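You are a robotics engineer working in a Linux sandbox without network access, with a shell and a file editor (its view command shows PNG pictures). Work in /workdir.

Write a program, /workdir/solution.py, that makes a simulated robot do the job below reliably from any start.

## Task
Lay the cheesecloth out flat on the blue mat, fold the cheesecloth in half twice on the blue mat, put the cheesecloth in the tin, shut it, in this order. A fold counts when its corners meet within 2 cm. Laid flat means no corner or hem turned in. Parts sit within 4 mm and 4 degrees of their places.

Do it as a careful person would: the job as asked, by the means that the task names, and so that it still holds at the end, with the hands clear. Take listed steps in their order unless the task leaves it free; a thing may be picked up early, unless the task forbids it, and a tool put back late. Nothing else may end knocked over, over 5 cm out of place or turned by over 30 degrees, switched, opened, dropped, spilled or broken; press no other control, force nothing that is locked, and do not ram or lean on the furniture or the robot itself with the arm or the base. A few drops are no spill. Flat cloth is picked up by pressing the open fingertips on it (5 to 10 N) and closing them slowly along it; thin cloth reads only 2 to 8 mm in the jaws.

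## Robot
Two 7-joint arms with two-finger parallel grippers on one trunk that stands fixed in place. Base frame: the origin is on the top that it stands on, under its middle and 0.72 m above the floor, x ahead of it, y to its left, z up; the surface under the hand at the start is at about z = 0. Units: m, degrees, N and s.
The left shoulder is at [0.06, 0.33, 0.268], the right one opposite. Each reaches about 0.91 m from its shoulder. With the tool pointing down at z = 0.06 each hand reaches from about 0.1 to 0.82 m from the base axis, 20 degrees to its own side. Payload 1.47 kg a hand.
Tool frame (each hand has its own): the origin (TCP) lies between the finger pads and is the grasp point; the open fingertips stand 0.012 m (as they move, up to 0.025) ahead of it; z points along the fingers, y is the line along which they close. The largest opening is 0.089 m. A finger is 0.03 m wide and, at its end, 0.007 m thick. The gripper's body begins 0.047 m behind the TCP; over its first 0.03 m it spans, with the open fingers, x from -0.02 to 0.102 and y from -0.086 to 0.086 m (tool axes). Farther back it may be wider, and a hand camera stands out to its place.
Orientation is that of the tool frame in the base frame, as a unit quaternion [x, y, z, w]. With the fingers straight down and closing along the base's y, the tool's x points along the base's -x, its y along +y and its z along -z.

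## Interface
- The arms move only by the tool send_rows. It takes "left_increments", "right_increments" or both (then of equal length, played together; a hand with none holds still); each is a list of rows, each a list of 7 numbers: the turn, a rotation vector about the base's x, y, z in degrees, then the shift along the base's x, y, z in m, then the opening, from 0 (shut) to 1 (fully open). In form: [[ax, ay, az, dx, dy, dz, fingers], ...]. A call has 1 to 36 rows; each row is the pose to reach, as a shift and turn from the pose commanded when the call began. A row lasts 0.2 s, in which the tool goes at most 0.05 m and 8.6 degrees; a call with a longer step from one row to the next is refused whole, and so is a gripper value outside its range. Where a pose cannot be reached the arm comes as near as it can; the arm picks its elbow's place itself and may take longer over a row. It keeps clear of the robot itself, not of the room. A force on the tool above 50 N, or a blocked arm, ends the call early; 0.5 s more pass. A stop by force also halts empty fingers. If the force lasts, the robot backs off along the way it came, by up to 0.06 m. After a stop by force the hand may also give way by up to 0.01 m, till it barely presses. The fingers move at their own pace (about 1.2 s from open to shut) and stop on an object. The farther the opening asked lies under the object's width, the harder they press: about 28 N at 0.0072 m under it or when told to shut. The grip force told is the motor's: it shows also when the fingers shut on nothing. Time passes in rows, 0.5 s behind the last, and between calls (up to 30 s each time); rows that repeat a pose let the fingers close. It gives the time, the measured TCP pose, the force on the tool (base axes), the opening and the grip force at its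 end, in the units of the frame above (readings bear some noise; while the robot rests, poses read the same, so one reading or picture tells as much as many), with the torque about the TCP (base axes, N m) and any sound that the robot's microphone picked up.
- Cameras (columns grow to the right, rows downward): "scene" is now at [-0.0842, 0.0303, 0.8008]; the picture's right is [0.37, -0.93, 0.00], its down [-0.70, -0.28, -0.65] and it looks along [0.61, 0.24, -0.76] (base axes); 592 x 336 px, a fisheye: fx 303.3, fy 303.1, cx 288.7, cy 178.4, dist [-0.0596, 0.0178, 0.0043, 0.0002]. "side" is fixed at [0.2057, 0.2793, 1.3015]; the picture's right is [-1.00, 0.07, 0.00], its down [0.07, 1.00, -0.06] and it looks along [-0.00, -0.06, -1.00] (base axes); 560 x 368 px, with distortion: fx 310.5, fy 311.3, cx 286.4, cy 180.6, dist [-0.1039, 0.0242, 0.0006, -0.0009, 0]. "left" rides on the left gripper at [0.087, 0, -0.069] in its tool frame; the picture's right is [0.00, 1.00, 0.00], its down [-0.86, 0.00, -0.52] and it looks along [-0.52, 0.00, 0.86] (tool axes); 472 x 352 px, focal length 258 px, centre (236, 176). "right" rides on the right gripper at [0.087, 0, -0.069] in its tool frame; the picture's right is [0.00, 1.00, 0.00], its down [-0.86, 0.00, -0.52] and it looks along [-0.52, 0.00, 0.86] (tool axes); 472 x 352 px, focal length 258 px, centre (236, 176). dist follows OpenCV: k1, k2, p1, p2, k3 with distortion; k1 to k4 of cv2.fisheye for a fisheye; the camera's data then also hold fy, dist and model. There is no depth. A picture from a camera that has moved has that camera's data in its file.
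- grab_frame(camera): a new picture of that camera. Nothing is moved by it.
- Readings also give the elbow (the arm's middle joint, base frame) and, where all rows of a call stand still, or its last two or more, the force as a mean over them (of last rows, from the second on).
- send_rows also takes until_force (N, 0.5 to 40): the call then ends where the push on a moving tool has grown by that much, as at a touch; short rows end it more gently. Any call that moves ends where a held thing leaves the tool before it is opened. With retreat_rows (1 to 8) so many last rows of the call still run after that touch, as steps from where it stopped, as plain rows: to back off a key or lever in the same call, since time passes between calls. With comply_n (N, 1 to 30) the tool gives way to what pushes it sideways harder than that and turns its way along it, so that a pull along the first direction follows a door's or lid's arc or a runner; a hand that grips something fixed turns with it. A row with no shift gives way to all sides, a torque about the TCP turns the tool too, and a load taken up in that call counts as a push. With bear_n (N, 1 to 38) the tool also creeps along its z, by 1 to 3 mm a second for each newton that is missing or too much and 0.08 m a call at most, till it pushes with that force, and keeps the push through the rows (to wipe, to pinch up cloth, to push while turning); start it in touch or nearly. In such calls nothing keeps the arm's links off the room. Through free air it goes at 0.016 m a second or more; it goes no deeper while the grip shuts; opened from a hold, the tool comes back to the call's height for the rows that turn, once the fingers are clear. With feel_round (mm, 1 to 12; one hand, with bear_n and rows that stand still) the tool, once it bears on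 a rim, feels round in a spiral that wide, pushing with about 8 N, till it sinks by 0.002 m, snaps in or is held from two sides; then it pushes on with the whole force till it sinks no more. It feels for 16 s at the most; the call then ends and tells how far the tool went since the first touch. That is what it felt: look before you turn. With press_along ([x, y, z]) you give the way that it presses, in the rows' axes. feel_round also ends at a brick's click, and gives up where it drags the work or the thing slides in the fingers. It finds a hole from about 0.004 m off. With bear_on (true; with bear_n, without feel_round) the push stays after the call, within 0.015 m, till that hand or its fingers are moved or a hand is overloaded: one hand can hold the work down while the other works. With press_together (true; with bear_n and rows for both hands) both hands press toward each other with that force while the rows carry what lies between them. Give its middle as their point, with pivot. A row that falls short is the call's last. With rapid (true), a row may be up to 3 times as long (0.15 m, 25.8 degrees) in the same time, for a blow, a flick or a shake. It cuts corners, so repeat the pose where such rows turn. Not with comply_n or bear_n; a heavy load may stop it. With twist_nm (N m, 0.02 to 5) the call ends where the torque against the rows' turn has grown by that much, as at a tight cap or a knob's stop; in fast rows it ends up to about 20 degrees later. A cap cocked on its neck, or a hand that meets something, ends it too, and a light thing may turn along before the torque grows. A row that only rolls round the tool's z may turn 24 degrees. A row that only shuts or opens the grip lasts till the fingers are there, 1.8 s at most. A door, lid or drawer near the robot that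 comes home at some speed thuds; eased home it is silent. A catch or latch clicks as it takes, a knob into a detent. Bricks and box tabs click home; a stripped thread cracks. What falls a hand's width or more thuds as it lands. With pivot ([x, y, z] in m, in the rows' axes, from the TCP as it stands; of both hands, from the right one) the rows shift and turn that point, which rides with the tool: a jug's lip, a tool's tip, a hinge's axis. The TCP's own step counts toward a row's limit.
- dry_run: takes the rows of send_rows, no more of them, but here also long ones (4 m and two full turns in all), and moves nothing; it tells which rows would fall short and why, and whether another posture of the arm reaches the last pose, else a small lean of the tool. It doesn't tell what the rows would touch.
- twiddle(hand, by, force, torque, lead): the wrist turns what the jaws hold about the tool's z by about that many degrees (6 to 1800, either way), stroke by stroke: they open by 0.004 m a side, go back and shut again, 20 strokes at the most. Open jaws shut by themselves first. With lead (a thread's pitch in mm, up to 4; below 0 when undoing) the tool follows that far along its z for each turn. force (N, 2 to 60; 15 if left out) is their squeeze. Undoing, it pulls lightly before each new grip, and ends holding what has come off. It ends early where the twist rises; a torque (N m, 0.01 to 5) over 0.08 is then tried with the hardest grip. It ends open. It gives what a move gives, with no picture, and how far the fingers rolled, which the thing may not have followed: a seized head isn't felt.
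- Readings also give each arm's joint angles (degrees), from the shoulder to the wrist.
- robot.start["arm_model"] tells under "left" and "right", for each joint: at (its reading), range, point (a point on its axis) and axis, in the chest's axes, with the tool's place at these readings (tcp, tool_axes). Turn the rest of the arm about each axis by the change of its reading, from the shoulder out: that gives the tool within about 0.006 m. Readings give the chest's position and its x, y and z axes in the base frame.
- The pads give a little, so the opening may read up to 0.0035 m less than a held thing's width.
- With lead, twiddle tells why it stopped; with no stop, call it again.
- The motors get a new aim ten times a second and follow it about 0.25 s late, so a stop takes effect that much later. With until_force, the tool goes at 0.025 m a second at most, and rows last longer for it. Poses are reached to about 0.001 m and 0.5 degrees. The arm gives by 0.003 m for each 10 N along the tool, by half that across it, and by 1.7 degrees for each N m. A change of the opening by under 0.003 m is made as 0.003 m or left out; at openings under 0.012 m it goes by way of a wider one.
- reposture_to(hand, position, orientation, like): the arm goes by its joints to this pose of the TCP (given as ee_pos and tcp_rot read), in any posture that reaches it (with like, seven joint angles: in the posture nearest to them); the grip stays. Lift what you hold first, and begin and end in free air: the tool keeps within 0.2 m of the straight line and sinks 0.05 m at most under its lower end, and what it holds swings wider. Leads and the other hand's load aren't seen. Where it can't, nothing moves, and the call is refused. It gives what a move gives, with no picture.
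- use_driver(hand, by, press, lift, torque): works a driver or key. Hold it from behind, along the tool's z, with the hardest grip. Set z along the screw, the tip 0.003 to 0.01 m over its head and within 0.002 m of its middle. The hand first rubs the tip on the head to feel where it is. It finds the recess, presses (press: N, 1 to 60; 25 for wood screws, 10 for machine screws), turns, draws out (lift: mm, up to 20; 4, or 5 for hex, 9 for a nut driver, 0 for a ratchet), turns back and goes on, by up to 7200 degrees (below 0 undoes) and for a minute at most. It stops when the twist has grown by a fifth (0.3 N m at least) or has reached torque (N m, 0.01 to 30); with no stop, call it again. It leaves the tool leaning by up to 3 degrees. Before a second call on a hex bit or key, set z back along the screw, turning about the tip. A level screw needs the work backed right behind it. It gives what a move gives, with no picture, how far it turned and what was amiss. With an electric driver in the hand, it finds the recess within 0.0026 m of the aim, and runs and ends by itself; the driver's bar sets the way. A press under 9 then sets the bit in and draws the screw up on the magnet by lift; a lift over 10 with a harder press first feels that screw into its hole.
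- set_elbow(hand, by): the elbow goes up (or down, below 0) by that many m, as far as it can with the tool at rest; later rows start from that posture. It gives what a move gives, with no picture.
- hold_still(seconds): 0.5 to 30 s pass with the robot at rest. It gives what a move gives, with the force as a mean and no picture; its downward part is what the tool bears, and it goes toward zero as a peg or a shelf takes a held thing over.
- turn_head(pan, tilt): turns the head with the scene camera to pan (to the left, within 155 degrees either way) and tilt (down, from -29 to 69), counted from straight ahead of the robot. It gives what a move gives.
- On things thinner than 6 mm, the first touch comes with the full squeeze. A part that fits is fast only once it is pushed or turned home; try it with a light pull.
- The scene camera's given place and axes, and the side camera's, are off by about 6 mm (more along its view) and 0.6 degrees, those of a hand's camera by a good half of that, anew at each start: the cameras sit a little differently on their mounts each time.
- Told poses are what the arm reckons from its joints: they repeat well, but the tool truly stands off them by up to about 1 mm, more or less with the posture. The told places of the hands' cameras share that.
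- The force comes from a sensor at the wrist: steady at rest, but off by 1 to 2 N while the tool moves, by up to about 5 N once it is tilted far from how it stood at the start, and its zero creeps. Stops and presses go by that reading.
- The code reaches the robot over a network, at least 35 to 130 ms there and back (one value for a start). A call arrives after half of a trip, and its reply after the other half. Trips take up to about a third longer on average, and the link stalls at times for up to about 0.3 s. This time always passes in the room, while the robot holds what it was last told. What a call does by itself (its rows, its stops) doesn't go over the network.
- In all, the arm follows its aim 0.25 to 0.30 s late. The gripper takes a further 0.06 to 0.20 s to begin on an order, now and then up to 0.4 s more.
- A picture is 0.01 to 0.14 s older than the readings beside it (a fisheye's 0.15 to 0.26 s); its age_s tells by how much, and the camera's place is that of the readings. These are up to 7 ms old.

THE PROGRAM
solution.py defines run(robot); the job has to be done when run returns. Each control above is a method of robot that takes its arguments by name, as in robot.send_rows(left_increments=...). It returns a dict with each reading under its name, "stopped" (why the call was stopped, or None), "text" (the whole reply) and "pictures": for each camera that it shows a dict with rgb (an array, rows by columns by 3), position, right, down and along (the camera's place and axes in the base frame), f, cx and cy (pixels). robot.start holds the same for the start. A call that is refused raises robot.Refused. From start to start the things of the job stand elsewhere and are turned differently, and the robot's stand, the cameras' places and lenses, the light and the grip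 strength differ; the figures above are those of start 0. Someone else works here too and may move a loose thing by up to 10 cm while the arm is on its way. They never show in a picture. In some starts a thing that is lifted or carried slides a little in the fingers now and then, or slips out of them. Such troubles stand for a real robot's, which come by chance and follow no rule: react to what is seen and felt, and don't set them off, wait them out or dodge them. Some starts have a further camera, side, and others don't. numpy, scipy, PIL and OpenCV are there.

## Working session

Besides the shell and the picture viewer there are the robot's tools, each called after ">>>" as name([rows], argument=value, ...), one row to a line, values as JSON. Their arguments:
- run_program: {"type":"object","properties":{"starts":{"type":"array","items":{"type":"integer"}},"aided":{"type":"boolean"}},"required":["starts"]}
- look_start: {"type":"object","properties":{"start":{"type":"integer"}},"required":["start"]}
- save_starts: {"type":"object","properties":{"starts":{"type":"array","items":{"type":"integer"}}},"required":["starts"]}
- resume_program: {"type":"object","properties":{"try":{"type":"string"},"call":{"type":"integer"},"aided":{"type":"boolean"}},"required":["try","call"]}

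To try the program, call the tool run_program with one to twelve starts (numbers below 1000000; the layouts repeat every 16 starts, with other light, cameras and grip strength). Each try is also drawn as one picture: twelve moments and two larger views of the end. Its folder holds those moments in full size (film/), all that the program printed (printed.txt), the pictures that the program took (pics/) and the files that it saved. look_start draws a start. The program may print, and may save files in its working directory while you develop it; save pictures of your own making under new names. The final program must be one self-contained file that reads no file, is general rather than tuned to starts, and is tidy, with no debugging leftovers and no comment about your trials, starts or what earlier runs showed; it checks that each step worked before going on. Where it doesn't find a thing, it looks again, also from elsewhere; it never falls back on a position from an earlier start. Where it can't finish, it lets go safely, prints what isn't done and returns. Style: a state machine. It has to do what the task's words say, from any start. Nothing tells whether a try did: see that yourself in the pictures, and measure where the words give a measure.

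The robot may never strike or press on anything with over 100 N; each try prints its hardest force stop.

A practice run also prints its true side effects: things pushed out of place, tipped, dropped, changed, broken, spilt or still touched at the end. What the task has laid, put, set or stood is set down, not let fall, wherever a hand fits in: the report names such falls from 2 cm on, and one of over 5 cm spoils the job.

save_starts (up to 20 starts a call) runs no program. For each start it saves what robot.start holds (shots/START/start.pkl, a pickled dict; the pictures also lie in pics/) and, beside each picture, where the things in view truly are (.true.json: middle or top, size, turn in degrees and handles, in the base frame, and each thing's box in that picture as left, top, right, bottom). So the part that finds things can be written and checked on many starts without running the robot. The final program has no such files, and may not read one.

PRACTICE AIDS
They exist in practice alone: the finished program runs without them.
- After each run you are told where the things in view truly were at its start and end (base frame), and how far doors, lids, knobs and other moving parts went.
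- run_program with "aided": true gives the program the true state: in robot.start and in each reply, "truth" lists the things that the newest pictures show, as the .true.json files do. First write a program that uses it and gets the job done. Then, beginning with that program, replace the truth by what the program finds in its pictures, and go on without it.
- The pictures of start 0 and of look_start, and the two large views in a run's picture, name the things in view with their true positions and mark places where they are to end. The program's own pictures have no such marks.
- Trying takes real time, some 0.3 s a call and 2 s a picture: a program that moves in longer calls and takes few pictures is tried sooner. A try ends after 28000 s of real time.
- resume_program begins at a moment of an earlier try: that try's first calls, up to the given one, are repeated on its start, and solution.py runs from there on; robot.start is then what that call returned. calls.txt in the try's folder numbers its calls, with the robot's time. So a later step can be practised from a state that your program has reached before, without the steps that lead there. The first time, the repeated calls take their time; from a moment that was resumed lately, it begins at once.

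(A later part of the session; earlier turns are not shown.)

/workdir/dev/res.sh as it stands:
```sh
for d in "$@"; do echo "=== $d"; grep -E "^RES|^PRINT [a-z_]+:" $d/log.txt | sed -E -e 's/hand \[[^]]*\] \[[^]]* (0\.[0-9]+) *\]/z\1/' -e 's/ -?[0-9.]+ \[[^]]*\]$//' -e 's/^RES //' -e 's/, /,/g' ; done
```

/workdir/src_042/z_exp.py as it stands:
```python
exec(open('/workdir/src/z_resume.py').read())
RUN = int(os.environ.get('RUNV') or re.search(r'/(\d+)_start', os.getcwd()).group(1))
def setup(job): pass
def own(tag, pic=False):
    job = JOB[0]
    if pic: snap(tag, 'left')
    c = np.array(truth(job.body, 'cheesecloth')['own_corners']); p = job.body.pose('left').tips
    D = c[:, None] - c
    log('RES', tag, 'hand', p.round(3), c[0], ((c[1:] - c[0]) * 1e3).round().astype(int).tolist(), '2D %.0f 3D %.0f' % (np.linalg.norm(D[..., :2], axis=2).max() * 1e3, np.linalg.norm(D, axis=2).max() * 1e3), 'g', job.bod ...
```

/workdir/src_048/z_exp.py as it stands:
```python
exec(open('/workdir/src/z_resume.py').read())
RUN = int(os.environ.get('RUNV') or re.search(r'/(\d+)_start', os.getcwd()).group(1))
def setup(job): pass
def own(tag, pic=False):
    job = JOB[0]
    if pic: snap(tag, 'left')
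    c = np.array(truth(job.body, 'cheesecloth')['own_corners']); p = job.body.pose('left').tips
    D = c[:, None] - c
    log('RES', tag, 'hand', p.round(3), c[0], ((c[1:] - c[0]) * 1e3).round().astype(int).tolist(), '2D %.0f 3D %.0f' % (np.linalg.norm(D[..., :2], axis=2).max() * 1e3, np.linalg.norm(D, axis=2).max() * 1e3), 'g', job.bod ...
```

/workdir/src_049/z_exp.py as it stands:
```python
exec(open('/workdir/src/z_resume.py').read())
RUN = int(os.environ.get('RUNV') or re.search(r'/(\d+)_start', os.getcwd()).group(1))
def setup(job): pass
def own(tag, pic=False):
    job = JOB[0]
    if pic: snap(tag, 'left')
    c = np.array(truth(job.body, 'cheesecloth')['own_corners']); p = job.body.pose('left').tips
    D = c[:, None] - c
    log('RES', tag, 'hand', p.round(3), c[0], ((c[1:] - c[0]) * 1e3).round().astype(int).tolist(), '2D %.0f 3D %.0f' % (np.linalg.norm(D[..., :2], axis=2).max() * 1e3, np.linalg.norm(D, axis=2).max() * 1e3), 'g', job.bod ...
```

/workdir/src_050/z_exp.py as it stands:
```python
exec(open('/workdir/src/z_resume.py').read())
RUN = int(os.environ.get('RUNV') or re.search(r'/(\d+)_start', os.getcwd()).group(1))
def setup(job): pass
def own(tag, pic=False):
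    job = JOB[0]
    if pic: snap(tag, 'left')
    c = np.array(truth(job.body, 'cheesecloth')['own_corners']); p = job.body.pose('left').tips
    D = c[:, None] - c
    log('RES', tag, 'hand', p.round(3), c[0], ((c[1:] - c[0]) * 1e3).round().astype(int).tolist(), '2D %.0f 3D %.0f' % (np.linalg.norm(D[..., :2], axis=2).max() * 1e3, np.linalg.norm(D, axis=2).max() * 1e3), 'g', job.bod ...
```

```bash
cd /workdir; sed -i "1i exec(open('/workdir/src/z_exp.py').read())" src/x22.py; sh build.sh x22; for n in 1 6; do python3 dev/mock.py $n 2>&1 | tail -3; done; grep -c . /tmp/mock/000_start6/log.txt; grep PRINT /tmp/mock/000_start6/log.txt | head
```

```text
['check_stowed'] 9
['check_stowed'] 9
96
PRINT ['check_stowed'] 9
```

>>> run_program(starts=[256,257,258,259,260,261,262,263,264,266,268,269], aided=true)

```text
start 256: the program ran to its end; ended at 333 s after 152 calls; force stops 0; side effects: none; picture: runs/051_start256/film.png
truly, at the start (base frame, m): cheesecloth middle [0.357, -0.159, 0.017], its own corners [[0.275, -0.187, 0.003], [0.284, -0.099, 0.001], [0.316, -0.063, 0.001], [0.497, -0.163, 0.002]], 32% lying open; blue mat top [0.325, 0.2, 0.003], turned 90.0 degrees; tin top [0.402, 0.54, 0.004], turned 90.0 degrees; tin lid middle [0.073, 0.624, 0.02], turned 43.0 degrees
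truly, at the end (base frame, m): cheesecloth middle [0.419, 0.554, 0.009], its own corners [[0.477, 0.615, 0.005], [0.479, 0.618, 0.006], [0.48, 0.632, 0.008], [0.49, 0.621, 0.011]], 27% lying open; blue mat top [0.325, 0.2, 0.003], turned 90.0 degrees; tin top [0.402, 0.54, 0.004], turned 90.0 degrees; tin lid middle [0.073, 0.624, 0.02], turned 43.0 degrees; tin middle [0.402, 0.54, 0.025], turned 90.0 degrees
['check_stowed'] 1110

start 257: the program ran to its end; ended at 303 s after 138 calls; force stops 0; side effects: none; picture: runs/051_start257/film.png
truly, at the start (base frame, m): cheesecloth middle [0.208, -0.137, 0.018], its own corners [[0.127, -0.19, 0.001], [0.116, -0.099, 0.001], [0.158, -0.024, 0.002], [0.363, -0.167, 0.001]], 37% lying open; blue mat top [0.225, 0.25, 0.003], turned 90.0 degrees; tin top [0.302, 0.59, 0.004], turned 90.0 degrees; tin lid middle [0.008, 0.719, 0.02], turned -37.0 degrees; tin middle [0.302, 0.59, 0.025], turned 90.0 degrees
truly, at the end (base frame, m): cheesecloth middle [0.301, 0.581, 0.015], its own corners [[0.354, 0.643, 0.006], [0.365, 0.641, 0.005], [0.363, 0.658, 0.008], [0.359, 0.652, 0.031]], 24% lying open; blue mat top [0.225, 0.25, 0.003], turned 90.0 degrees; tin top [0.302, 0.59, 0.004], turned 90.0 degrees; tin lid middle [0.008, 0.719, 0.02], turned -37.0 degrees; tin middle [0.302, 0.59, 0.025], turned 90.0 degrees
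settle: the packet does not lie folded in the tin
['settle'] 987

start 258: the program ran to its end; ended at 317 s after 153 calls; force stops 0; side effects: none; picture: runs/051_start258/film.png
truly, at the start (base frame, m): cheesecloth middle [0.231, -0.187, 0.016], its own corners [[0.134, -0.193, 0.004], [0.153, -0.105, 0.001], [0.207, -0.071, 0.001], [0.358, -0.258, 0.002]], 36% lying open; blue mat top [0.275, 0.25, 0.003], turned 90.0 degrees; tin top [0.352, 0.59, 0.004], turned 90.0 degrees; tin lid middle [0.025, 0.634, 0.02], turned 78.0 degrees; tin middle [0.352, 0.59, 0.025], turned 90.0 degrees
truly, at the end (base frame, m): cheesecloth middle [0.369, 0.6, 0.009], its own corners [[0.429, 0.666, 0.005], [0.426, 0.671, 0.005], [0.429, 0.683, 0.013], [0.434, 0.668, 0.01]], 27% lying open; blue mat top [0.275, 0.25, 0.003], turned 90.0 degrees; tin top [0.352, 0.59, 0.004], turned 90.0 degrees; tin lid middle [0.025, 0.634, 0.02], turned 78.0 degrees; tin middle [0.352, 0.59, 0.025], turned 90.0 degrees
['check_stowed'] 995

start 259: the program ran to its end; ended at 319 s after 154 calls; force stops 0; side effects: none; picture: runs/051_start259/film.png
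truly, at the start (base frame, m): cheesecloth middle [0.307, -0.122, 0.019], its own corners [[0.234, -0.184, 0.001], [0.236, -0.085, 0.001], [0.239, -0.028, 0.008], [0.46, -0.141, 0.002]], 37% lying open; blue mat top [0.275, 0.25, 0.003], turned 90.0 degrees; tin top [0.352, 0.59, 0.004], turned 90.0 degrees; tin lid middle [0.002, 0.628, 0.02], turned 73.0 degrees; tin middle [0.352, 0.59, 0.025], turned 90.0 degrees
truly, at the end (base frame, m): cheesecloth middle [0.376, 0.624, 0.009], its own corners [[0.448, 0.68, 0.005], [0.446, 0.686, 0.005], [0.448, 0.691, 0.021], [0.451, 0.683, 0.014]], 26% lying open; blue mat top [0.275, 0.25, 0.003], turned 90.0 degrees; tin top [0.352, 0.59, 0.004], turned 90.0 degrees; tin lid middle [0.002, 0.628, 0.02], turned 73.0 degrees; tin middle [0.352, 0.59, 0.025], turned 90.0 degrees
['check_stowed'] 1000

start 260: the program ran to its end; ended at 242 s after 117 calls; force stops 0; side effects: none; picture: runs/051_start260/film.png
truly, at the start (base frame, m): cheesecloth middle [0.307, -0.13, 0.018], its own corners [[0.217, -0.14, 0.001], [0.213, -0.053, 0.001], [0.297, -0.019, 0.001], [0.443, -0.204, 0.001]], 36% lying open; blue mat top [0.325, 0.25, 0.003], turned 90.0 degrees; tin top [0.402, 0.59, 0.004], turned 90.0 degrees; tin lid middle [-0.012, 0.582, 0.02], turned 94.0 degrees; tin middle [0.402, 0.59, 0.025], turned 90.0 degrees
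truly, at the end (base frame, m): cheesecloth middle [0.408, 0.344, 0.008], its own corners [[0.478, 0.396, 0.004], [0.484, 0.394, 0.004], [0.484, 0.41, 0.011], [0.472, 0.401, 0.016]], 26% lying open; blue mat top [0.325, 0.25, 0.003], turned 90.0 degrees; tin top [0.402, 0.59, 0.004], turned 90.0 degrees; tin lid middle [-0.012, 0.582, 0.02], turned 94.0 degrees; tin middle [0.402, 0.59, 0.025], turned 90.0 degrees
assess: the cloth does not lie as it should
['assess'] 820

start 261: the program ran to its end; ended at 310 s after 149 calls; force stops 0; side effects: none; picture: runs/051_start261/film.png
truly, at the start (base frame, m): cheesecloth middle [0.374, -0.121, 0.015], its own corners [[0.289, -0.142, 0.009], [0.271, -0.061, 0.001], [0.341, -0.014, 0.001], [0.516, -0.133, 0.012]], 34% lying open; blue mat top [0.325, 0.25, 0.003], turned 90.0 degrees; tin top [0.402, 0.59, 0.004], turned 90.0 degrees; tin lid middle [0.088, 0.622, 0.02], turned 164.0 degrees
truly, at the end (base frame, m): cheesecloth middle [0.398, 0.593, 0.016], its own corners [[0.472, 0.635, 0.008], [0.467, 0.646, 0.005], [0.465, 0.655, 0.028], [0.462, 0.652, 0.027]], 23% lying open; blue mat top [0.325, 0.25, 0.003], turned 90.0 degrees; tin top [0.402, 0.59, 0.004], turned 90.0 degrees; tin lid middle [0.088, 0.622, 0.02], turned 164.0 degrees; tin middle [0.402, 0.59, 0.025], turned 90.0 degrees
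settle: the packet does not lie folded in the tin
['settle'] 1060

start 262: the program ran to its end; ended at 229 s after 110 calls; force stops 0; side effects: none; picture: runs/051_start262/film.png
truly, at the start (base frame, m): cheesecloth middle [0.391, -0.155, 0.019], its own corners [[0.297, -0.158, 0.002], [0.332, -0.068, 0.001], [0.385, -0.034, 0.001], [0.516, -0.242, 0.001]], 36% lying open; blue mat top [0.325, 0.2, 0.003], turned 90.0 degrees; tin top [0.402, 0.54, 0.004], turned 90.0 degrees; tin lid middle [0.097, 0.535, 0.02], turned 104.0 degrees
truly, at the end (base frame, m): cheesecloth middle [0.384, 0.177, 0.007], its own corners [[0.448, 0.322, 0.004], [0.458, 0.317, 0.004], [0.453, 0.045, 0.004], [0.438, 0.052, 0.004]], 46% lying open; blue mat top [0.325, 0.2, 0.003], turned 90.0 degrees; tin top [0.402, 0.54, 0.004], turned 90.0 degrees; tin lid middle [0.097, 0.535, 0.02], turned 104.0 degrees; tin middle [0.402, 0.54, 0.025], turned 90.0 degrees
fold_twice: the edge has rolled up
fold_twice: the edge has rolled up
assess: the cloth does not lie as it should
['assess'] 672

start 263: the program ran to its end; ended at 266 s after 132 calls; force stops 1, the hardest at 52 N; side effects: none; picture: runs/051_start263/film.png
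truly, at the start (base frame, m): cheesecloth middle [0.321, -0.179, 0.015], its own corners [[0.231, -0.191, 0.003], [0.227, -0.106, 0.001], [0.303, -0.061, 0.001], [0.462, -0.235, 0.001]], 35% lying open; blue mat top [0.275, 0.25, 0.003], turned 90.0 degrees; tin top [0.352, 0.59, 0.004], turned 90.0 degrees; tin lid middle [0.025, 0.585, 0.02], turned 125.0 degrees; tin middle [0.352, 0.59, 0.025], turned 90.0 degrees
truly, at the end (base frame, m): cheesecloth middle [0.419, 0.37, 0.011], its own corners [[0.484, 0.423, 0.014], [0.488, 0.433, 0.018], [0.49, 0.448, 0.02], [0.478, 0.417, 0.048]], 25% lying open; blue mat top [0.275, 0.25, 0.003], turned 90.0 degrees; tin top [0.352, 0.59, 0.004], turned 90.0 degrees; tin lid middle [0.025, 0.585, 0.02], turned 125.0 degrees; tin middle [0.352, 0.59, 0.025], turned 90.0 degrees
stow: stopped in row 3 (left hand): the force on the tool passed its limit at 52 N (the readings are from after the stop); the commanded pose is now the measured one
assess: the cloth does not lie as it should
['assess'] 843

start 264: the program ran to its end; ended at 317 s after 152 calls; force stops 0; side effects: none; picture: runs/051_start264/film.png
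truly, at the start (base frame, m): cheesecloth middle [0.25, -0.138, 0.018], its own corners [[0.164, -0.156, 0.007], [0.151, -0.079, 0.001], [0.219, -0.029, 0.001], [0.396, -0.193, 0.001]], 36% lying open; blue mat top [0.275, 0.25, 0.003], turned 90.0 degrees; tin top [0.352, 0.59, 0.004], turned 90.0 degrees; tin lid middle [0.004, 0.611, 0.02], turned -128.0 degrees; tin middle [0.352, 0.59, 0.025], turned 90.0 degrees
truly, at the end (base frame, m): cheesecloth middle [0.365, 0.603, 0.009], its own corners [[0.429, 0.655, 0.005], [0.431, 0.66, 0.006], [0.441, 0.67, 0.015], [0.442, 0.655, 0.014]], 27% lying open; blue mat top [0.275, 0.25, 0.003], turned 90.0 degrees; tin top [0.352, 0.59, 0.004], turned 90.0 degrees; tin lid middle [0.004, 0.611, 0.02], turned -128.0 degrees; tin middle [0.352, 0.59, 0.025], turned 90.0 degrees
fold_twice: stopped in row 2 (left hand): the held thing left the tool; the commanded pose is now the measured one
['check_stowed'] 1038

start 266: the program ran to its end; ended at 320 s after 152 calls; force stops 0; side effects: none; picture: runs/051_start266/film.png
truly, at the start (base frame, m): cheesecloth middle [0.292, -0.133, 0.017], its own corners [[0.2, -0.157, 0.004], [0.229, -0.065, 0.001], [0.253, -0.032, 0.001], [0.439, -0.182, 0.002]], 38% lying open; blue mat top [0.325, 0.2, 0.003], turned 90.0 degrees; tin top [0.402, 0.54, 0.004], turned 90.0 degrees; tin lid middle [0.108, 0.567, 0.02], turned 120.0 degrees
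truly, at the end (base frame, m): cheesecloth middle [0.408, 0.554, 0.01], its own corners [[0.472, 0.603, 0.005], [0.473, 0.608, 0.006], [0.482, 0.627, 0.005], [0.482, 0.627, 0.01]], 27% lying open; blue mat top [0.325, 0.2, 0.003], turned 90.0 degrees; tin top [0.402, 0.54, 0.004], turned 90.0 degrees; tin lid middle [0.108, 0.567, 0.02], turned 120.0 degrees; tin middle [0.402, 0.54, 0.025], turned 90.0 degrees
['check_stowed'] 1064

start 268: the program ran to its end; ended at 351 s after 169 calls; force stops 0; side effects: none; picture: runs/051_start268/film.png
truly, at the start (base frame, m): cheesecloth middle [0.169, -0.117, 0.016], its own corners [[0.076, -0.124, 0.002], [0.077, -0.037, 0.001], [0.181, 0.001, 0.001], [0.295, -0.201, 0.002]], 35% lying open; tin top [0.302, 0.59, 0.004], turned 90.0 degrees; tin lid middle [0.034, 0.649, 0.02], turned 82.0 degrees; tin middle [0.302, 0.59, 0.025], turned 90.0 degrees
truly, at the end (base frame, m): cheesecloth middle [0.321, 0.598, 0.008], its own corners [[0.387, 0.662, 0.005], [0.39, 0.667, 0.006], [0.393, 0.669, 0.014], [0.398, 0.658, 0.01]], 27% lying open; blue mat top [0.225, 0.25, 0.003], turned 90.0 degrees; tin top [0.302, 0.59, 0.004], turned 90.0 degrees; tin lid middle [0.034, 0.649, 0.02], turned 82.0 degrees; tin middle [0.302, 0.59, 0.025], turned 90.0 degrees
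['check_stowed'] 1139

start 269: the program ran to its end; ended at 190 s after 90 calls; force stops 0; side effects: none; picture: runs/051_start269/film.png
truly, at the start (base frame, m): cheesecloth middle [0.237, -0.185, 0.018], its own corners [[0.155, -0.244, 0.003], [0.156, -0.139, 0.001], [0.166, -0.095, 0.001], [0.389, -0.193, 0.002]], 36% lying open; blue mat top [0.275, 0.15, 0.003], turned 90.0 degrees; tin top [0.352, 0.49, 0.004], turned 90.0 degrees; tin lid middle [0.044, 0.563, 0.02], turned 48.0 degrees
truly, at the end (base frame, m): cheesecloth middle [0.379, 0.126, 0.006], its own corners [[0.444, 0.275, 0.004], [0.45, 0.269, 0.008], [0.45, -0.007, 0.01], [0.445, -0.002, 0.004]], 48% lying open; blue mat top [0.275, 0.15, 0.003], turned 90.0 degrees; tin top [0.352, 0.49, 0.004], turned 90.0 degrees; tin lid middle [0.044, 0.563, 0.02], turned 48.0 degrees; tin middle [0.352, 0.49, 0.025], turned 90.0 degrees
fold_twice: the edge has rolled up
assess: the cloth does not lie as it should
['assess'] 579
```

```bash
cd /workdir; sh dev/res.sh runs/051_* | sed -e 's/ g 0.*//' -e 's/ z0\.[0-9]* / /' | grep -v "  press" | cut -c1-120
```

```text
=== runs/051_start256
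strip [[9,-3,2],[10,-299,2],[4,-298,0]] 2D 299 3D 299
scoop [[9,-3,2],[4,-249,10],[-2,-247,2]] 2D 249 3D 249
presmooth [[8,-3,1],[6,4,13],[6,-16,16]] 2D 20 3D 23
after 20 [[8,-4,0],[8,7,8],[11,-10,7]] 2D 17 3D 17
after 30 [[10,1,2],[8,10,14],[7,-7,9]] 2D 17 3D 19
after 10 [[10,0,2],[9,11,12],[15,-5,11]] 2D 17 3D 19
gather [[7,8,7],[15,16,23],[8,4,35]] 2D 22 3D 36
held [[8,8,5],[18,18,18],[12,8,33]] 2D 25 3D 36
presmooth [[1,2,1],[2,19,14],[5,4,19]] 2D 19 3D 24
after 10 [[2,3,1],[4,15,1],[10,2,7]] 2D 16 3D 16
after 25 [[2,3,1],[3,17,3],[13,6,6]] 2D 17 3D 18
stowed [[2,3,1],[3,17,3],[13,6,6]] 2D 17 3D 18
=== runs/051_start257
strip [[12,-7,1],[16,-302,6],[11,-299,0]] 2D 302 3D 302
scoop [[12,-7,2],[9,-251,10],[7,-250,1]] 2D 251 3D 251
presmooth [[11,-12,1],[12,1,8],[9,-7,13]] 2D 16 3D 17
after 10 [[11,-11,0],[13,2,7],[11,-6,12]] 2D 16 3D 17
after 20 [[12,-11,1],[13,3,7],[12,-6,13]] 2D 16 3D 19
after 30 [[12,-7,0],[12,7,4],[7,-5,10]] 2D 14 3D 15
gather [[7,3,-2],[15,11,5],[3,0,29]] 2D 19 3D 31
held [[6,2,-4],[14,14,1],[4,3,30]] 2D 20 3D 34
PRINT settle: the packet does not lie folded in the tin
=== runs/051_start258
strip [[6,-4,0],[10,-300,0],[3,-299,0]] 2D 300 3D 300
scoop [[6,-4,0],[6,-247,9],[-3,-246,1]] 2D 247 3D 247
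presmooth [[6,-4,0],[2,6,19],[-4,-9,16]] 2D 16 3D 22
after 20 [[7,-4,0],[3,10,9],[4,1,7]] 2D 15 3D 17
after 30 [[10,-2,0],[9,15,4],[5,-19,5]] 2D 34 3D 34
after 10 [[10,-2,-1],[10,17,5],[7,-19,5]] 2D 36 3D 36
gather [[2,1,5],[9,6,22],[-12,-12,14]] 2D 28 3D 29
held [[3,2,5],[13,10,18],[-8,-11,17]] 2D 30 3D 30
presmooth [[-2,6,1],[3,17,7],[-6,-17,10]] 2D 35 3D 35
after 25 [[-3,5,0],[-1,18,7],[5,-7,4]] 2D 26 3D 26
after 10 [[-3,5,0],[0,17,8],[5,2,5]] 2D 17 3D 19
stowed [[-3,5,0],[0,17,8],[5,2,5]] 2D 17 3D 19
=== runs/051_start259
strip [[7,-5,0],[10,-299,10],[8,-298,0]] 2D 299 3D 299
scoop [[7,-4,0],[8,-247,10],[2,-246,1]] 2D 247 3D 247
presmooth [[5,-4,0],[5,3,16],[2,-13,14]] 2D 16 3D 19
after 10 [[5,-3,0],[5,7,11],[6,-6,8]] 2D 13 3D 15
after 20 [[6,-4,0],[5,6,11],[6,-8,11]] 2D 14 3D 15
after 30 [[5,-4,0],[5,6,11],[7,-7,10]] 2D 13 3D 15
gather [[-1,5,2],[-5,-6,29],[-8,-9,36]] 2D 16 3D 38
held [[-1,5,1],[-1,-2,30],[-3,-5,37]] 2D 10 3D 37
presmooth [[-1,6,0],[-3,6,22],[0,4,17]] 2D 7 3D 23
after 25 [[-1,5,0],[2,9,16],[0,-3,10]] 2D 12 3D 18
after 10 [[-2,6,0],[0,11,16],[3,3,9]] 2D 11 3D 19
stowed [[-2,6,0],[0,11,16],[3,3,9]] 2D 11 3D 19
=== runs/051_start260
strip [[6,-3,0],[9,-298,2],[3,-297,0]] 2D 298 3D 298
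scoop [[5,-3,0],[4,-245,8],[-2,-244,0]] 2D 245 3D 245
presmooth [[6,-2,0],[1,12,13],[-12,5,15]] 2D 19 3D 24
after 20 [[6,-2,1],[2,13,8],[-7,9,9]] 2D 17 3D 19
after 30 [[6,-3,0],[7,13,7],[-12,-3,9]] 2D 25 3D 25
after 10 [[6,-2,0],[6,14,7],[-6,5,12]] 2D 16 3D 18
PRINT assess: the cloth does not lie as it should
=== runs/051_start261
strip [[7,-2,11],[6,-296,1],[1,-298,0]] 2D 298 3D 298
scoop [[6,-1,11],[5,-246,10],[-1,-245,1]] 2D 246 3D 246
presmooth [[6,-1,2],[3,9,13],[0,-6,17]] 2D 15 3D 18
after 10 [[5,-2,1],[1,10,9],[3,3,9]] 2D 13 3D 15
after 20 [[7,4,1],[1,13,10],[0,5,8]] 2D 13 3D 16
after 30 [[6,0,1],[2,11,9],[3,-1,10]] 2D 12 3D 14
gather [[1,4,-2],[-5,-1,26],[-6,-4,22]] 2D 11 3D 29
held [[0,3,-3],[-1,1,26],[-3,-2,23]] 2D 6 3D 29
PRINT settle: the packet does not lie folded in the tin
=== runs/051_start262
strip [[10,-4,0],[12,-300,2],[6,-298,0]] 2D 300 3D 300
scoop [[10,-4,0],[6,-254,1],[-9,-255,0]] 2D 255 3D 255
PRINT fold_twice: the edge has rolled up
strip [[9,-4,0],[2,-292,0],[-13,-288,0]] 2D 292 3D 292
scoop [[10,-5,0],[7,-251,0],[-11,-250,0]] 2D 251 3D 251
PRINT fold_twice: the edge has rolled up
PRINT assess: the cloth does not lie as it should
=== runs/051_start263
strip [[9,-4,2],[12,-299,4],[7,-297,0]] 2D 299 3D 299
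scoop [[9,-4,2],[6,-250,10],[-1,-248,1]] 2D 250 3D 250
presmooth [[9,-4,2],[6,7,15],[-4,1,12]] 2D 14 3D 18
after 10 [[9,-3,2],[6,9,15],[-1,4,13]] 2D 12 3D 18
after 20 [[9,-4,2],[6,9,15],[0,3,12]] 2D 13 3D 19
after 30 [[9,-3,2],[4,9,15],[3,-2,11]] 2D 13 3D 18
gather [[6,6,6],[9,20,7],[-10,-25,29]] 2D 49 3D 54
PRINT stow: stopped in row 3 (left hand): the force on the tool passed its limit at 52 N (the readings are from after th
PRINT assess: the cloth does not lie as it should
=== runs/051_start264
strip [[8,-3,0],[12,-297,1],[6,-297,0]] 2D 297 3D 297
scoop [[8,-3,1],[9,-249,2],[0,-249,1]] 2D 249 3D 249
presmooth [[7,-3,0],[5,5,15],[-2,-10,15]] 2D 17 3D 19
after 20 [[8,-3,0],[7,7,10],[5,-3,9]] 2D 10 3D 14
after 30 [[9,-3,0],[7,12,8],[-6,-7,10]] 2D 23 3D 23
PRINT fold_twice: stopped in row 2 (left hand): the held thing left the tool; the commanded pose is now the measured one
gather [[15,15,6],[23,28,31],[14,13,38]] 2D 36 3D 48
held [[16,14,2],[27,30,24],[19,16,34]] 2D 40 3D 47
presmooth [[11,22,0],[20,35,7],[14,21,12]] 2D 40 3D 41
after 10 [[2,5,1],[8,15,8],[9,-2,8]] 2D 17 3D 19
after 25 [[2,5,1],[12,15,10],[13,0,9]] 2D 19 3D 22
stowed [[2,5,1],[12,15,10],[13,0,9]] 2D 19 3D 22
=== runs/051_start266
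strip [[13,-8,3],[13,-301,8],[11,-299,0]] 2D 301 3D 301
scoop [[13,-8,3],[10,-252,11],[7,-251,1]] 2D 252 3D 252
presmooth [[11,-11,0],[12,4,5],[6,3,15]] 2D 16 3D 21
after 20 [[12,-11,0],[12,4,5],[7,4,13]] 2D 16 3D 20
after 30 [[14,-8,0],[14,5,4],[2,1,16]] 2D 16 3D 22
after 10 [[14,-8,0],[14,5,3],[9,3,13]] 2D 16 3D 18
gather [[7,5,3],[17,6,13],[6,1,34]] 2D 18 3D 35
held [[6,7,2],[15,11,8],[9,7,32]] 2D 19 3D 34
presmooth [[3,22,3],[2,36,0],[3,34,9]] 2D 36 3D 36
after 25 [[2,6,1],[10,24,0],[6,23,3]] 2D 26 3D 26
after 10 [[1,5,1],[10,24,0],[10,24,5]] 2D 26 3D 26
stowed [[1,5,1],[10,24,0],[10,24,5]] 2D 26 3D 26
=== runs/051_start268
strip [[13,-3,0],[18,-297,1],[12,-298,0]] 2D 298 3D 298
scoop [[13,-3,0],[14,-246,11],[8,-244,1]] 2D 246 3D 247
presmooth [[13,-5,0],[6,-3,18],[0,-13,13]] 2D 15 3D 20
after 20 [[13,-4,0],[7,3,14],[1,-10,11]] 2D 14 3D 17
after 30 [[12,-4,0],[6,2,13],[4,-8,12]] 2D 13 3D 16
after 10 [[11,-5,0],[7,4,12],[8,-6,8]] 2D 12 3D 16
gather [[5,3,2],[7,5,22],[2,-1,16]] 2D 9 3D 24
held [[5,3,1],[9,8,20],[4,1,16]] 2D 12 3D 23
presmooth [[4,1,0],[9,4,10],[10,-8,9]] 2D 13 3D 16
after 10 [[3,4,1],[7,6,10],[10,-8,5]] 2D 14 3D 15
after 25 [[3,5,1],[6,7,9],[11,-4,5]] 2D 12 3D 13
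stowed [[3,5,1],[6,7,9],[11,-4,5]] 2D 12 3D 13
=== runs/051_start269
strip [[6,-5,4],[10,-301,1],[5,-298,0]] 2D 301 3D 301
scoop [[6,-6,4],[8,-255,3],[3,-256,0]] 2D 256 3D 256
PRINT fold_twice: the edge has rolled up
PRINT assess: the cloth does not lie as it should
```

```bash
cd /workdir; ls runs/051_start257/ | tr '\n' ' '; ls runs/051_start257/pics | tail -12 | tr '\n' ' '; cat dev/mont.py; for s in 262 269; do grep -E "scoop|crease|B\(|PRINT" runs/051_start$s/log.txt | tail -14 | cut -c1-170; done; grep -n "stow" runs/051_start263/moves.txt | tail -5 | cut -c1-330
```

```text
calls.txt film film.png log.txt moves.txt p001_survey_right.pkl p002_survey_right.pkl p003_survey_right.pkl p004_survey_right.pkl p005_survey_left.pkl p006_survey_left.pkl p007_survey_left.pkl p008_survey_left.pkl p009_assess_right.pkl p010_take_trailing_corner_left.pkl p011_take_side_corner_left.pkl p012_assess_left.pkl p013_assess_left.pkl p014_assess_left.pkl p015_fold_twice_left.pkl p016_fold_twice_left.pkl p017_fold_twice_left.pkl p018_assess_left.pkl p019_stow_left.pkl p020_stow_left.pkl p021_stow_left.pkl p022_stow_left.pkl p023_settle_left.pkl p024_settle_left.pkl pics printed.txt solution.py 147_left.json 147_left.png 150_left.json 150_left.png 156_left.json 156_left.png 160_left.json 160_left.png 168_left.json 168_left.png 169_left.json 169_left.png import sys, glob, pickle
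from PIL import Image, ImageDraw
def mont(files, out, cols=3, scale=1.0):
    ims=[]
    for f in files:
        if f.endswith('.pkl'): im=Image.fromarray(pickle.load(open(f,'rb'))[0]['rgb'])
        else: im=Image.open(f).convert('RGB')
        if scale!=1: im=im.resize((int(im.width*scale),int(im.height*scale)),Image.LANCZOS)
        ImageDraw.Draw(im).text((3,3),'/'.join(f.split('/')[-3:]).replace('runs/','').replace('pics/',''),fill=(255,0,0)); ims.append(im)
    w=max(i.width for i in ims); h=max(i.height for i in ims)
    cols=min(cols,len(ims))
    W=Image.new('RGB',(w*cols,h*((len(ims)+cols-1)//cols)))
    for i,im in enumerate(ims): W.paste(im,((i%cols)*w,(i//cols)*h))
    W.save(out)
if __name__=='__main__':
    mont(sys.argv[4:], sys.argv[1], int(sys.argv[2]), float(sys.argv[3]))
     scoop 0.0032 right [0.3268 0.0755 0.0073]
RES scoop hand [0.441 0.071 0.004] [0.448 0.321 0.004] [[10, -4, 0], [6, -254, 1], [-9, -255, 0]] 2D 255 3D 255 g 0.0105 0.0032 13.1 [-0.17, 0.16, 0.07]
PRINT fold_twice: the edge has rolled up
     B([0.3794 0.1798] yaw 88.0 0.2978 x 0.1604 top 0.0000) fill 0.956 sight 1.00 sides [0.152 0.287 0.154 0.287]
     crease 0.000 blunt 0.011
     B([0.3698 0.1585] yaw 84.3 0.2486 x 0.1866 top 0.0000) fill 0.634 sight 0.49 sides [0.188 0.234 0.18  0.173]
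     scoop 0.0101 left [0.4412 0.0752 0.0045]
     scoop 0.0061 right [0.3251 0.091  0.0077]
RES scoop hand [0.441 0.075 0.004] [0.448 0.322 0.004] [[10, -5, 0], [7, -251, 0], [-11, -250, 0]] 2D 251 3D 251 g 0.0101 0.0061 13.1 [-0.19, 0.14, 0.08]
PRINT fold_twice: the edge has rolled up
     B([0.3807 0.185 ] yaw 88.2 0.2797 x 0.1619 top 0.0000) fill 0.947 sight 1.00 sides [0.151 0.267 0.153 0.273]
     crease 0.012 blunt 0.011
PRINT assess: the cloth does not lie as it should
PRINT ['assess'] 672
     B([ 0.4332 -0.1286] yaw 137.6 0.2842 x 0.1781 top 0.0000) fill 0.716 sight 0.56 sides [0.153 0.176 0.245 0.2  ]
     B([0.2984 0.1278] yaw 0.6 0.3015 x 0.2984 top 0.0000) fill 0.979 sight 1.00 sides [0.294 0.294 0.295 0.292]
     crease 0.000 blunt 0.005
     B([0.3763 0.127 ] yaw 90.2 0.3026 x 0.1556 top 0.0000) fill 0.967 sight 1.00 sides [0.146 0.3   0.15  0.295]
     crease 0.000 blunt 0.008
     B([0.369 0.106] yaw 90.0 0.2530 x 0.1680 top 0.0000) fill 0.687 sight 0.50 sides [0.182 0.251 0.16  0.174]
     scoop 0.01 left [0.4366 0.0236 0.0049]
     scoop 0.0048 right [0.3282 0.0288 0.0076]
RES scoop hand [0.437 0.024 0.005] [0.444 0.275 0.004] [[6, -6, 4], [8, -255, 3], [3, -256, 0]] 2D 256 3D 256 g 0.01 0.0048 13.6 [-0.16, 0.2, 0.05]
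PRINT fold_twice: the edge has rolled up
     B([0.3775 0.1304] yaw 89.5 0.2871 x 0.1551 top 0.0000) fill 0.976 sight 1.00 sides [0.147 0.285 0.148 0.28 ]
     crease 0.014 blunt 0.007
PRINT assess: the cloth does not lie as it should
PRINT ['assess'] 579
121:247.7 +0.8 send_rows move<hover<gather<stow | l [0.4499 0.4486 0.0619] -125 [0. 0.] g88.8 J[-11, 2, -6, 141, 0, 37, 38] F[0.0, 0.0, -0.3]
122:247.7 +0.0 grab_frame picture<camera<last_look<gather<stow
123:249.2 +1.5 send_rows move<gather<stow | l [0.4523 0.4312 0.0041] -126 [0. 0.] g88.8 J[-16, 10, 2, 143, 0, 27, 40] F[0.0, 0.2, -0.2]
124:256.9 +7.7 send_rows rub<gather<stow | l [0.4686 0.4232 0.0004] -126 [ 2. -1.] g18.9 J[-16, 12, 3, 142, 2, 24, 39] F[19.8, -16.2, 10.6]
125:258.1 +1.2 send_rows move<check_layers<stow | l [0.4704 0.4243 0.0047] -125 [3. 1.] g9.6 J[-15, 11, 2, 142, 0, 23, 42] F[0.6, -0.8, 5.2] stopped in row 3 (left hand): the force on the tool passed its limit at 52 N (the readings are from after the stop); the commanded pose is now the measured one
```

```bash
cd /workdir; f(){ ls runs/051_start$1/p0*_$2_left.pkl | sed -n "$3p"; }; python3 dev/mont.py pics/m.png 4 0.85 $(f 263 stow 2) $(f 257 stow 2) $(f 257 stow 3) $(f 257 settle 2) $(f 261 stow 2) $(f 261 settle 2) $(f 264 settle 2) $(f 266 settle 2) $(f 260 assess 4) $(f 262 fold_twice 1) $(f 269 fold_twice 1) $(f 269 assess 4); grep -E "B\(|crease" runs/051_start260/log.txt | tail -2;  grep -E "B\(|crease" runs/051_start257/log.txt | tail -2; grep -E "B\(|crease" runs/051_start261/log.txt | tail -2; grep -h "rub<gather" runs/051_*/moves.txt | cut -c30-200
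```

```text
     crease 0.047 blunt 0.011
     crease 0.047 blunt 0.011
     tin (B([0.3025 0.5908] yaw 0.0 0.2170 x 0.2130 top 0.0000), B([0.3027 0.5892] yaw 0.1 0.2167 x 0.2167 top 0.0000))
     B([0.2992 0.5771] yaw 4.8 0.1501 x 0.1501 top 0.0000) fill 0.878 sight 1.00 sides [0.135 0.131 0.14  0.133]
     tin (B([0.402  0.5908] yaw 180.0 0.2180 x 0.2170 top 0.0000), B([0.4019 0.5908] yaw 0.1 0.2176 x 0.2176 top 0.0000))
     B([0.3973 0.5872] yaw 89.3 0.1482 x 0.1421 top 0.0000) fill 0.875 sight 1.00 sides [0.127 0.144 0.14  0.106]
er<stow | l [ 0.4699  0.3352 -0.0057] -135 [0. 0.] g78.8 J[-30, 15, 27, 141, -15, 26, 56] F[-0.8, -0.6, 3.7] stopped in row 4 (left hand): the held thing left the tool; th
er<stow | l [ 0.4706  0.3358 -0.0052] -135 [0. 0.] g76.4 J[-30, 15, 27, 141, -15, 26, 56] F[-3.6, -0.4, 11.8] stopped in row 4 (left hand): the held thing left the tool; t
her<stow | l [0.4703 0.3365 0.0029] -134 [0. 0.] g6.5 J[-30, 13, 28, 141, -13, 28, 54] F[-2.4, 1.5, 11.1]
er<stow | l [ 0.4152  0.418  -0.0017] -143 [-1.  1.] g59.9 J[-12, 6, -1, 150, -3, 24, 27] F[-2.4, 1.4, 4.5] stopped in row 9 (left hand): the held thing left the tool; the
her<stow | l [0.4192 0.4149 0.0031] -143 [-0.  1.] g6.3 J[-12, 6, -1, 150, -2, 25, 26] F[1.2, -3.0, 8.5]
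er<stow | l [0.4668 0.3949 0.0028] -140 [-0. -0.] g4.0 J[-6, 12, -3, 141, 2, 27, 30] F[-2.9, 1.0, 10.3]
her<stow | l [0.4544 0.3845 0.0029] -136 [0. 0.] g7.2 J[-7, 10, -1, 144, 0, 26, 36] F[-0.5, 2.2, 9.0]
her<stow | l [0.4737 0.3834 0.0026] -142 [ 0. -0.] g6.8 J[-5, 12, -2, 140, 2, 27, 30] F[-2.4, 1.8, 9.8]
er<stow | l [0.4686 0.4232 0.0004] -126 [ 2. -1.] g18.9 J[-16, 12, 3, 142, 2, 24, 39] F[19.8, -16.2, 10.6]
her<stow | l [0.452  0.3894 0.0031] -133 [0. 0.] g6.5 J[-6, 9, -2, 145, 1, 26, 38] F[-0.7, 1.7, 8.1]
her<stow | l [0.4834 0.3335 0.0032] -148 [0. 0.] g7.7 J[-3, 13, 2, 139, -1, 28, 33] F[-1.7, 1.1, 9.9]
her<stow | l [0.389  0.3674 0.0031] -137 [0. 0.] g6.1 J[-6, 0, -1, 158, 0, 22, 36] F[-0.1, 0.0, 8.4]
```

View /workdir/pics/m.png

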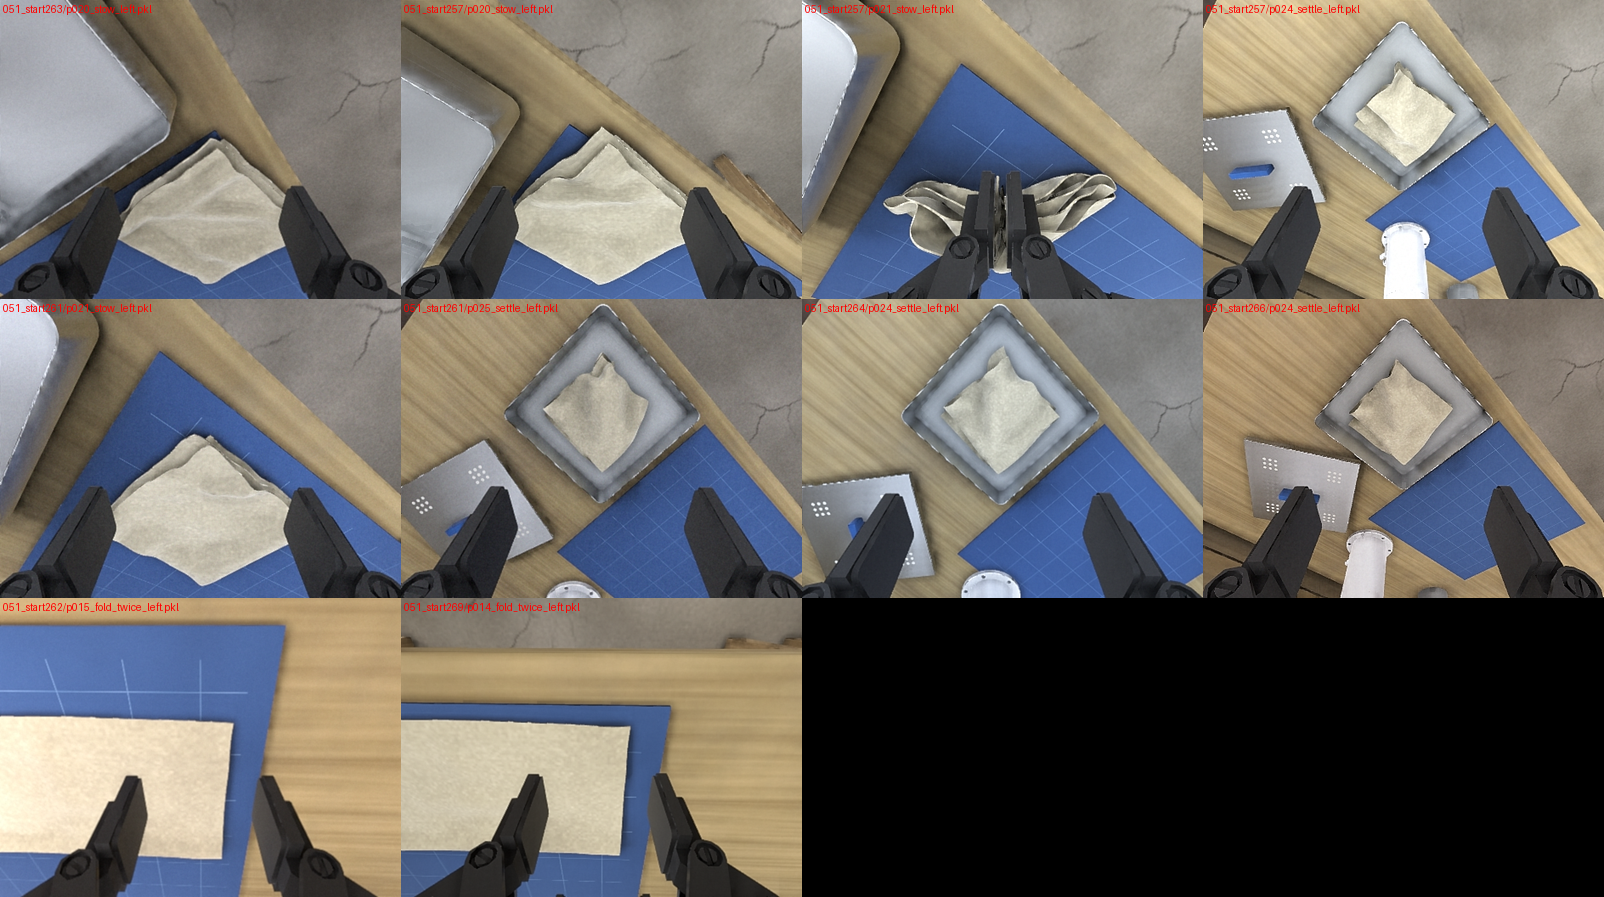

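```bash
cd /workdir; for s in 256 257 258 259 260 261 263 264 266 268; do echo -n "$s "; grep -E "^RES (strip|scoop|presmooth|after)" runs/051_start$s/log.txt | head -6 | sed -E 's/^RES ([a-z]+ ?[0-9]*) ?hand \[[^]]*\] (\[[^]]*\]).*/\2/' | tr '\n' ' '; echo; done; for s in 263 257 259; do echo $s; grep  "fold_twice" runs/051_start$s/moves.txt | sed -n '5,18p' | sed -E 's/J\[[^]]*\]//g; s/send_rows //' | cut -c1-230; done
```

```text
256 [0.443 0.33  0.004] [0.449 0.324 0.004] [0.447 0.328 0.004] [0.451 0.329 0.004] [0.465 0.342 0.004] [0.471 0.346 0.004] 
257 [0.383 0.388 0.004] [0.389 0.384 0.004] [0.396 0.398 0.004] [0.4   0.401 0.004] [0.403 0.402 0.004] [0.419 0.424 0.004] 
258 [0.438 0.386 0.004] [0.444 0.379 0.004] [0.448 0.378 0.004] [0.449 0.376 0.004] [0.464 0.391 0.004] [0.471 0.396 0.003] 
259 [0.436 0.389 0.004] [0.442 0.383 0.004] [0.445 0.38  0.004] [0.448 0.382 0.004] [0.456 0.391 0.004] [0.464 0.398 0.004] 
260 [0.445 0.378 0.004] [0.451 0.373 0.004] [0.455 0.376 0.004] [0.459 0.378 0.004] [0.472 0.388 0.004] [0.478 0.396 0.004] 
261 [0.447 0.372 0.004] [0.45  0.367 0.004] [0.451 0.365 0.004] [0.455 0.366 0.004] [0.463 0.374 0.004] [0.483 0.387 0.004] 
263 [0.437 0.382 0.004] [0.444 0.378 0.004] [0.443 0.425 0.004] [0.449 0.427 0.004] [0.451 0.432 0.004] [0.458 0.444 0.004] 
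264 [0.437 0.387 0.004] [0.442 0.382 0.004] [0.444 0.383 0.004] [0.447 0.385 0.004] [0.458 0.397 0.004] [0.407 0.623 0.005] 
266 [0.438 0.329 0.004] [0.444 0.324 0.004] [0.456 0.319 0.004] [0.465 0.326 0.004] [0.476 0.338 0.004] [0.482 0.343 0.004] 
268 [0.38  0.387 0.004] [0.385 0.381 0.004] [0.388 0.378 0.004] [0.39  0.378 0.004] [0.389 0.377 0.004] [0.393 0.378 0.004] 
263
182.9 +1.6 move<check_layers<fold_twice | l [0.4325 0.1749 0.0647] -180 [ 0. 10.] g3.6  F[0.0, -0.2, 0.0] | r [0.3222 0.1712 0.071 ] 0 [14. 10.] g3.2  F[0.2, -0.2, 0.2]
182.9 +0.0 grab_frame picture<camera<check_layers<fold_twice
185.0 +2.1 move<carry<fold_twice | l [0.4305 0.2824 0.0782] -180 [ -4. -12.] g3.2  F[-0.1, 0.3, -0.7] | r [0.3211 0.2823 0.0826] 0 [13. 12.] g3.2  F[0.0, -0.2, 0.5]
185.0 +0.0 grab_frame picture<camera<fold_twice
187.1 +2.1 move<carry<fold_twice | l [0.4343 0.3333 0.0151] -180 [-4. -0.] g3.2  F[-0.6, -0.4, 0.9] | r [0.3241 0.3339 0.02  ] -0 [13. 15.] g3.2  F[0.3, 0.2, 1.9]
188.7 +1.6 fold_twice | l [0.4339 0.3549 0.015 ] -180 [-4.  4.] g40.4  F[0.1, 0.2, -0.1] | r [0.3233 0.3525 0.0247] -0 [13. 20.] g40.0  F[0.4, 0.0, 0.1]
191.0 +2.3 fold_twice | l [0.434  0.4157 0.013 ] -180 [-4.  4.] g40.4  F[0.0, 0.2, -0.1] | r [0.3232 0.413  0.0253] 0 [13. 22.] g40.0  F[0.4, 0.1, 0.4]
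192.0 +1.0 fold_twice | l [0.4339 0.4087 0.0602] -180 [-4. -0.] g40.4  F[0.3, 0.5, -0.2] | r [0.3227 0.4072 0.0707] 0 [13. 22.] g40.0  F[0.4, 0.0, -0.3]
193.9 +1.9 move<fold_twice | r [0.3231 0.1577 0.1116] 0 [13. 22.] g40.0  F[0.4, -0.1, 0.0]
195.7 +1.8 move<hover<smooth<fold_twice | l [0.4174 0.35   0.0631] -225 [2. 2.] g0.0  F[0.3, 0.0, -0.1]
196.5 +0.8 set_grips<smooth<fold_twice | l [0.4177 0.3504 0.0632] -225 [2. 2.] g0.0  F[0.2, -0.1, -0.1]
198.1 +1.6 move<smooth<fold_twice | l [0.4176 0.3518 0.0127] -225 [2. 2.] g0.0  F[0.0, -0.1, -0.1]
200.7 +2.6 rub<smooth<fold_twice | l [0.4337 0.3667 0.0063] -225 [-2. -3.] g41.6  F[-0.3, 1.8, 4.8]
205.3 +4.6 smooth<fold_twice | l [0.435  0.3669 0.0044] -225 [-2. -3.] g42.4  F[-0.3, 2.2, 9.8]
257
193.8 +1.7 move<check_layers<fold_twice | l [0.3846 0.1791 0.0659] -179 [-0. 10.] g3.7  F[0.0, -0.1, -0.2] | r [0.2734 0.1761 0.0713] 1 [14. 10.] g4.1  F[0.1, -0.2, 0.1]
193.8 +0.0 grab_frame picture<camera<check_layers<fold_twice
196.1 +2.3 move<carry<fold_twice | l [0.3814 0.2877 0.0786] -179 [ -4. -12.] g3.3  F[-0.7, 0.2, 0.1] | r [0.2676 0.2869 0.0831] 1 [13. 12.] g4.1  F[0.6, -0.1, 0.2]
196.1 +0.0 grab_frame picture<camera<fold_twice
198.4 +2.3 move<carry<fold_twice | l [0.3854 0.3378 0.0147] -179 [-4. -0.] g3.7  F[-0.1, 0.4, 2.7] | r [0.2721 0.3375 0.0196] 1 [13. 15.] g4.1  F[0.7, 0.2, 1.6]
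200.1 +1.7 fold_twice | l [0.3844 0.3589 0.0145] -179 [-4.  4.] g40.0  F[-0.3, 0.0, 0.2] | r [0.2706 0.3556 0.0251] 0 [13. 20.] g39.6  F[0.0, 0.0, 0.2]
202.4 +2.3 fold_twice | l [0.3843 0.42   0.0131] -180 [-4.  4.] g40.0  F[-0.3, -0.1, 0.0] | r [0.2697 0.417  0.0239] 1 [13. 22.] g39.6  F[0.2, -0.1, 0.4]
203.7 +1.3 fold_twice | l [0.3843 0.4133 0.0606] -179 [-4. -0.] g40.0  F[-0.3, -0.1, 0.1] | r [0.2703 0.4109 0.0732] 0 [13. 22.] g39.6  F[0.2, 0.2, 0.3]
205.7 +2.0 move<fold_twice | r [0.2702 0.1609 0.1134] 0 [13. 22.] g39.6  F[0.2, 0.1, 0.3]
207.6 +1.9 move<hover<smooth<fold_twice | l [0.3681 0.3552 0.0622] -224 [2. 2.] g0.0  F[-0.2, -0.1, 0.0]
208.5 +0.9 set_grips<smooth<fold_twice | l [0.3686 0.3554 0.0623] -224 [2. 2.] g0.0  F[0.0, -0.1, -0.2]
210.2 +1.7 move<smooth<fold_twice | l [0.3684 0.3554 0.0133] -224 [2. 2.] g0.0  F[0.3, 0.0, -0.2]
213.6 +3.4 rub<smooth<fold_twice | l [0.3844 0.3707 0.0058] -224 [-3. -3.] g40.7  F[-0.1, 1.2, 5.7]
218.3 +4.7 smooth<fold_twice | l [0.385  0.3712 0.0049] -224 [-3. -3.] g41.4  F[-0.9, 1.4, 9.9]
259
182.9 +1.6 move<check_layers<fold_twice | l [0.4296 0.1824 0.0653] -180 [-0. 10.] g3.1  F[0.6, -0.1, -0.1] | r [0.3212 0.1802 0.0696] 0 [14. 10.] g4.3  F[-0.2, -0.4, -0.3]
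182.9 +0.0 grab_frame picture<camera<check_layers<fold_twice
185.1 +2.2 move<carry<fold_twice | l [0.4278 0.2914 0.0769] -180 [ -4. -12.] g3.1  F[0.0, -0.1, -0.3] | r [0.3192 0.2898 0.0828] 0 [13. 12.] g4.3  F[-0.2, -0.5, 0.0]
185.1 +0.0 grab_frame picture<camera<fold_twice
187.2 +2.1 move<carry<fold_twice | l [0.4336 0.3344 0.0161] -180 [-4. -0.] g3.1  F[-0.4, 0.6, 4.5] | r [0.3242 0.3336 0.02  ] -0 [13. 15.] g4.3  F[1.5, -0.4, 0.6]
188.8 +1.6 fold_twice | l [0.4316 0.3551 0.0139] -180 [-4.  4.] g39.6  F[0.5, 0.1, 0.0] | r [0.322  0.3525 0.0252] 0 [13. 20.] g39.6  F[-0.3, -0.6, 0.0]
191.0 +2.2 fold_twice | l [0.4307 0.4154 0.0135] -180 [-4.  4.] g39.6  F[0.4, 0.1, -0.1] | r [0.3219 0.4131 0.024 ] 0 [13. 22.] g39.6  F[0.0, -0.5, -0.4]
192.0 +1.0 fold_twice | l [0.431  0.4096 0.0597] -180 [-4.  0.] g39.6  F[0.2, 0.0, -0.3] | r [0.3212 0.4071 0.0722] 0 [13. 22.] g39.6  F[-0.4, -0.5, -0.7]
194.6 +2.6 move<fold_twice | r [0.3218 0.159  0.1129] 0 [13. 22.] g39.6  F[0.0, -0.3, -0.3]
196.4 +1.8 move<hover<smooth<fold_twice | l [0.4159 0.3512 0.0629] -225 [2. 2.] g0.0  F[0.5, 0.2, -0.1]
197.2 +0.8 set_grips<smooth<fold_twice | l [0.4161 0.3514 0.0629] -224 [2. 2.] g0.0  F[0.5, 0.3, -0.2]
198.8 +1.6 move<smooth<fold_twice | l [0.4151 0.3511 0.0133] -224 [2. 2.] g0.0  F[0.4, 0.1, 0.0]
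201.4 +2.6 rub<smooth<fold_twice | l [0.4295 0.3661 0.0078] -224 [-3. -3.] g41.3  F[-0.4, 0.2, 1.8]
206.0 +4.6 smooth<fold_twice | l [0.4321 0.367  0.004 ] -224 [-3. -3.] g42.5  F[0.2, 1.8, 9.8]
```

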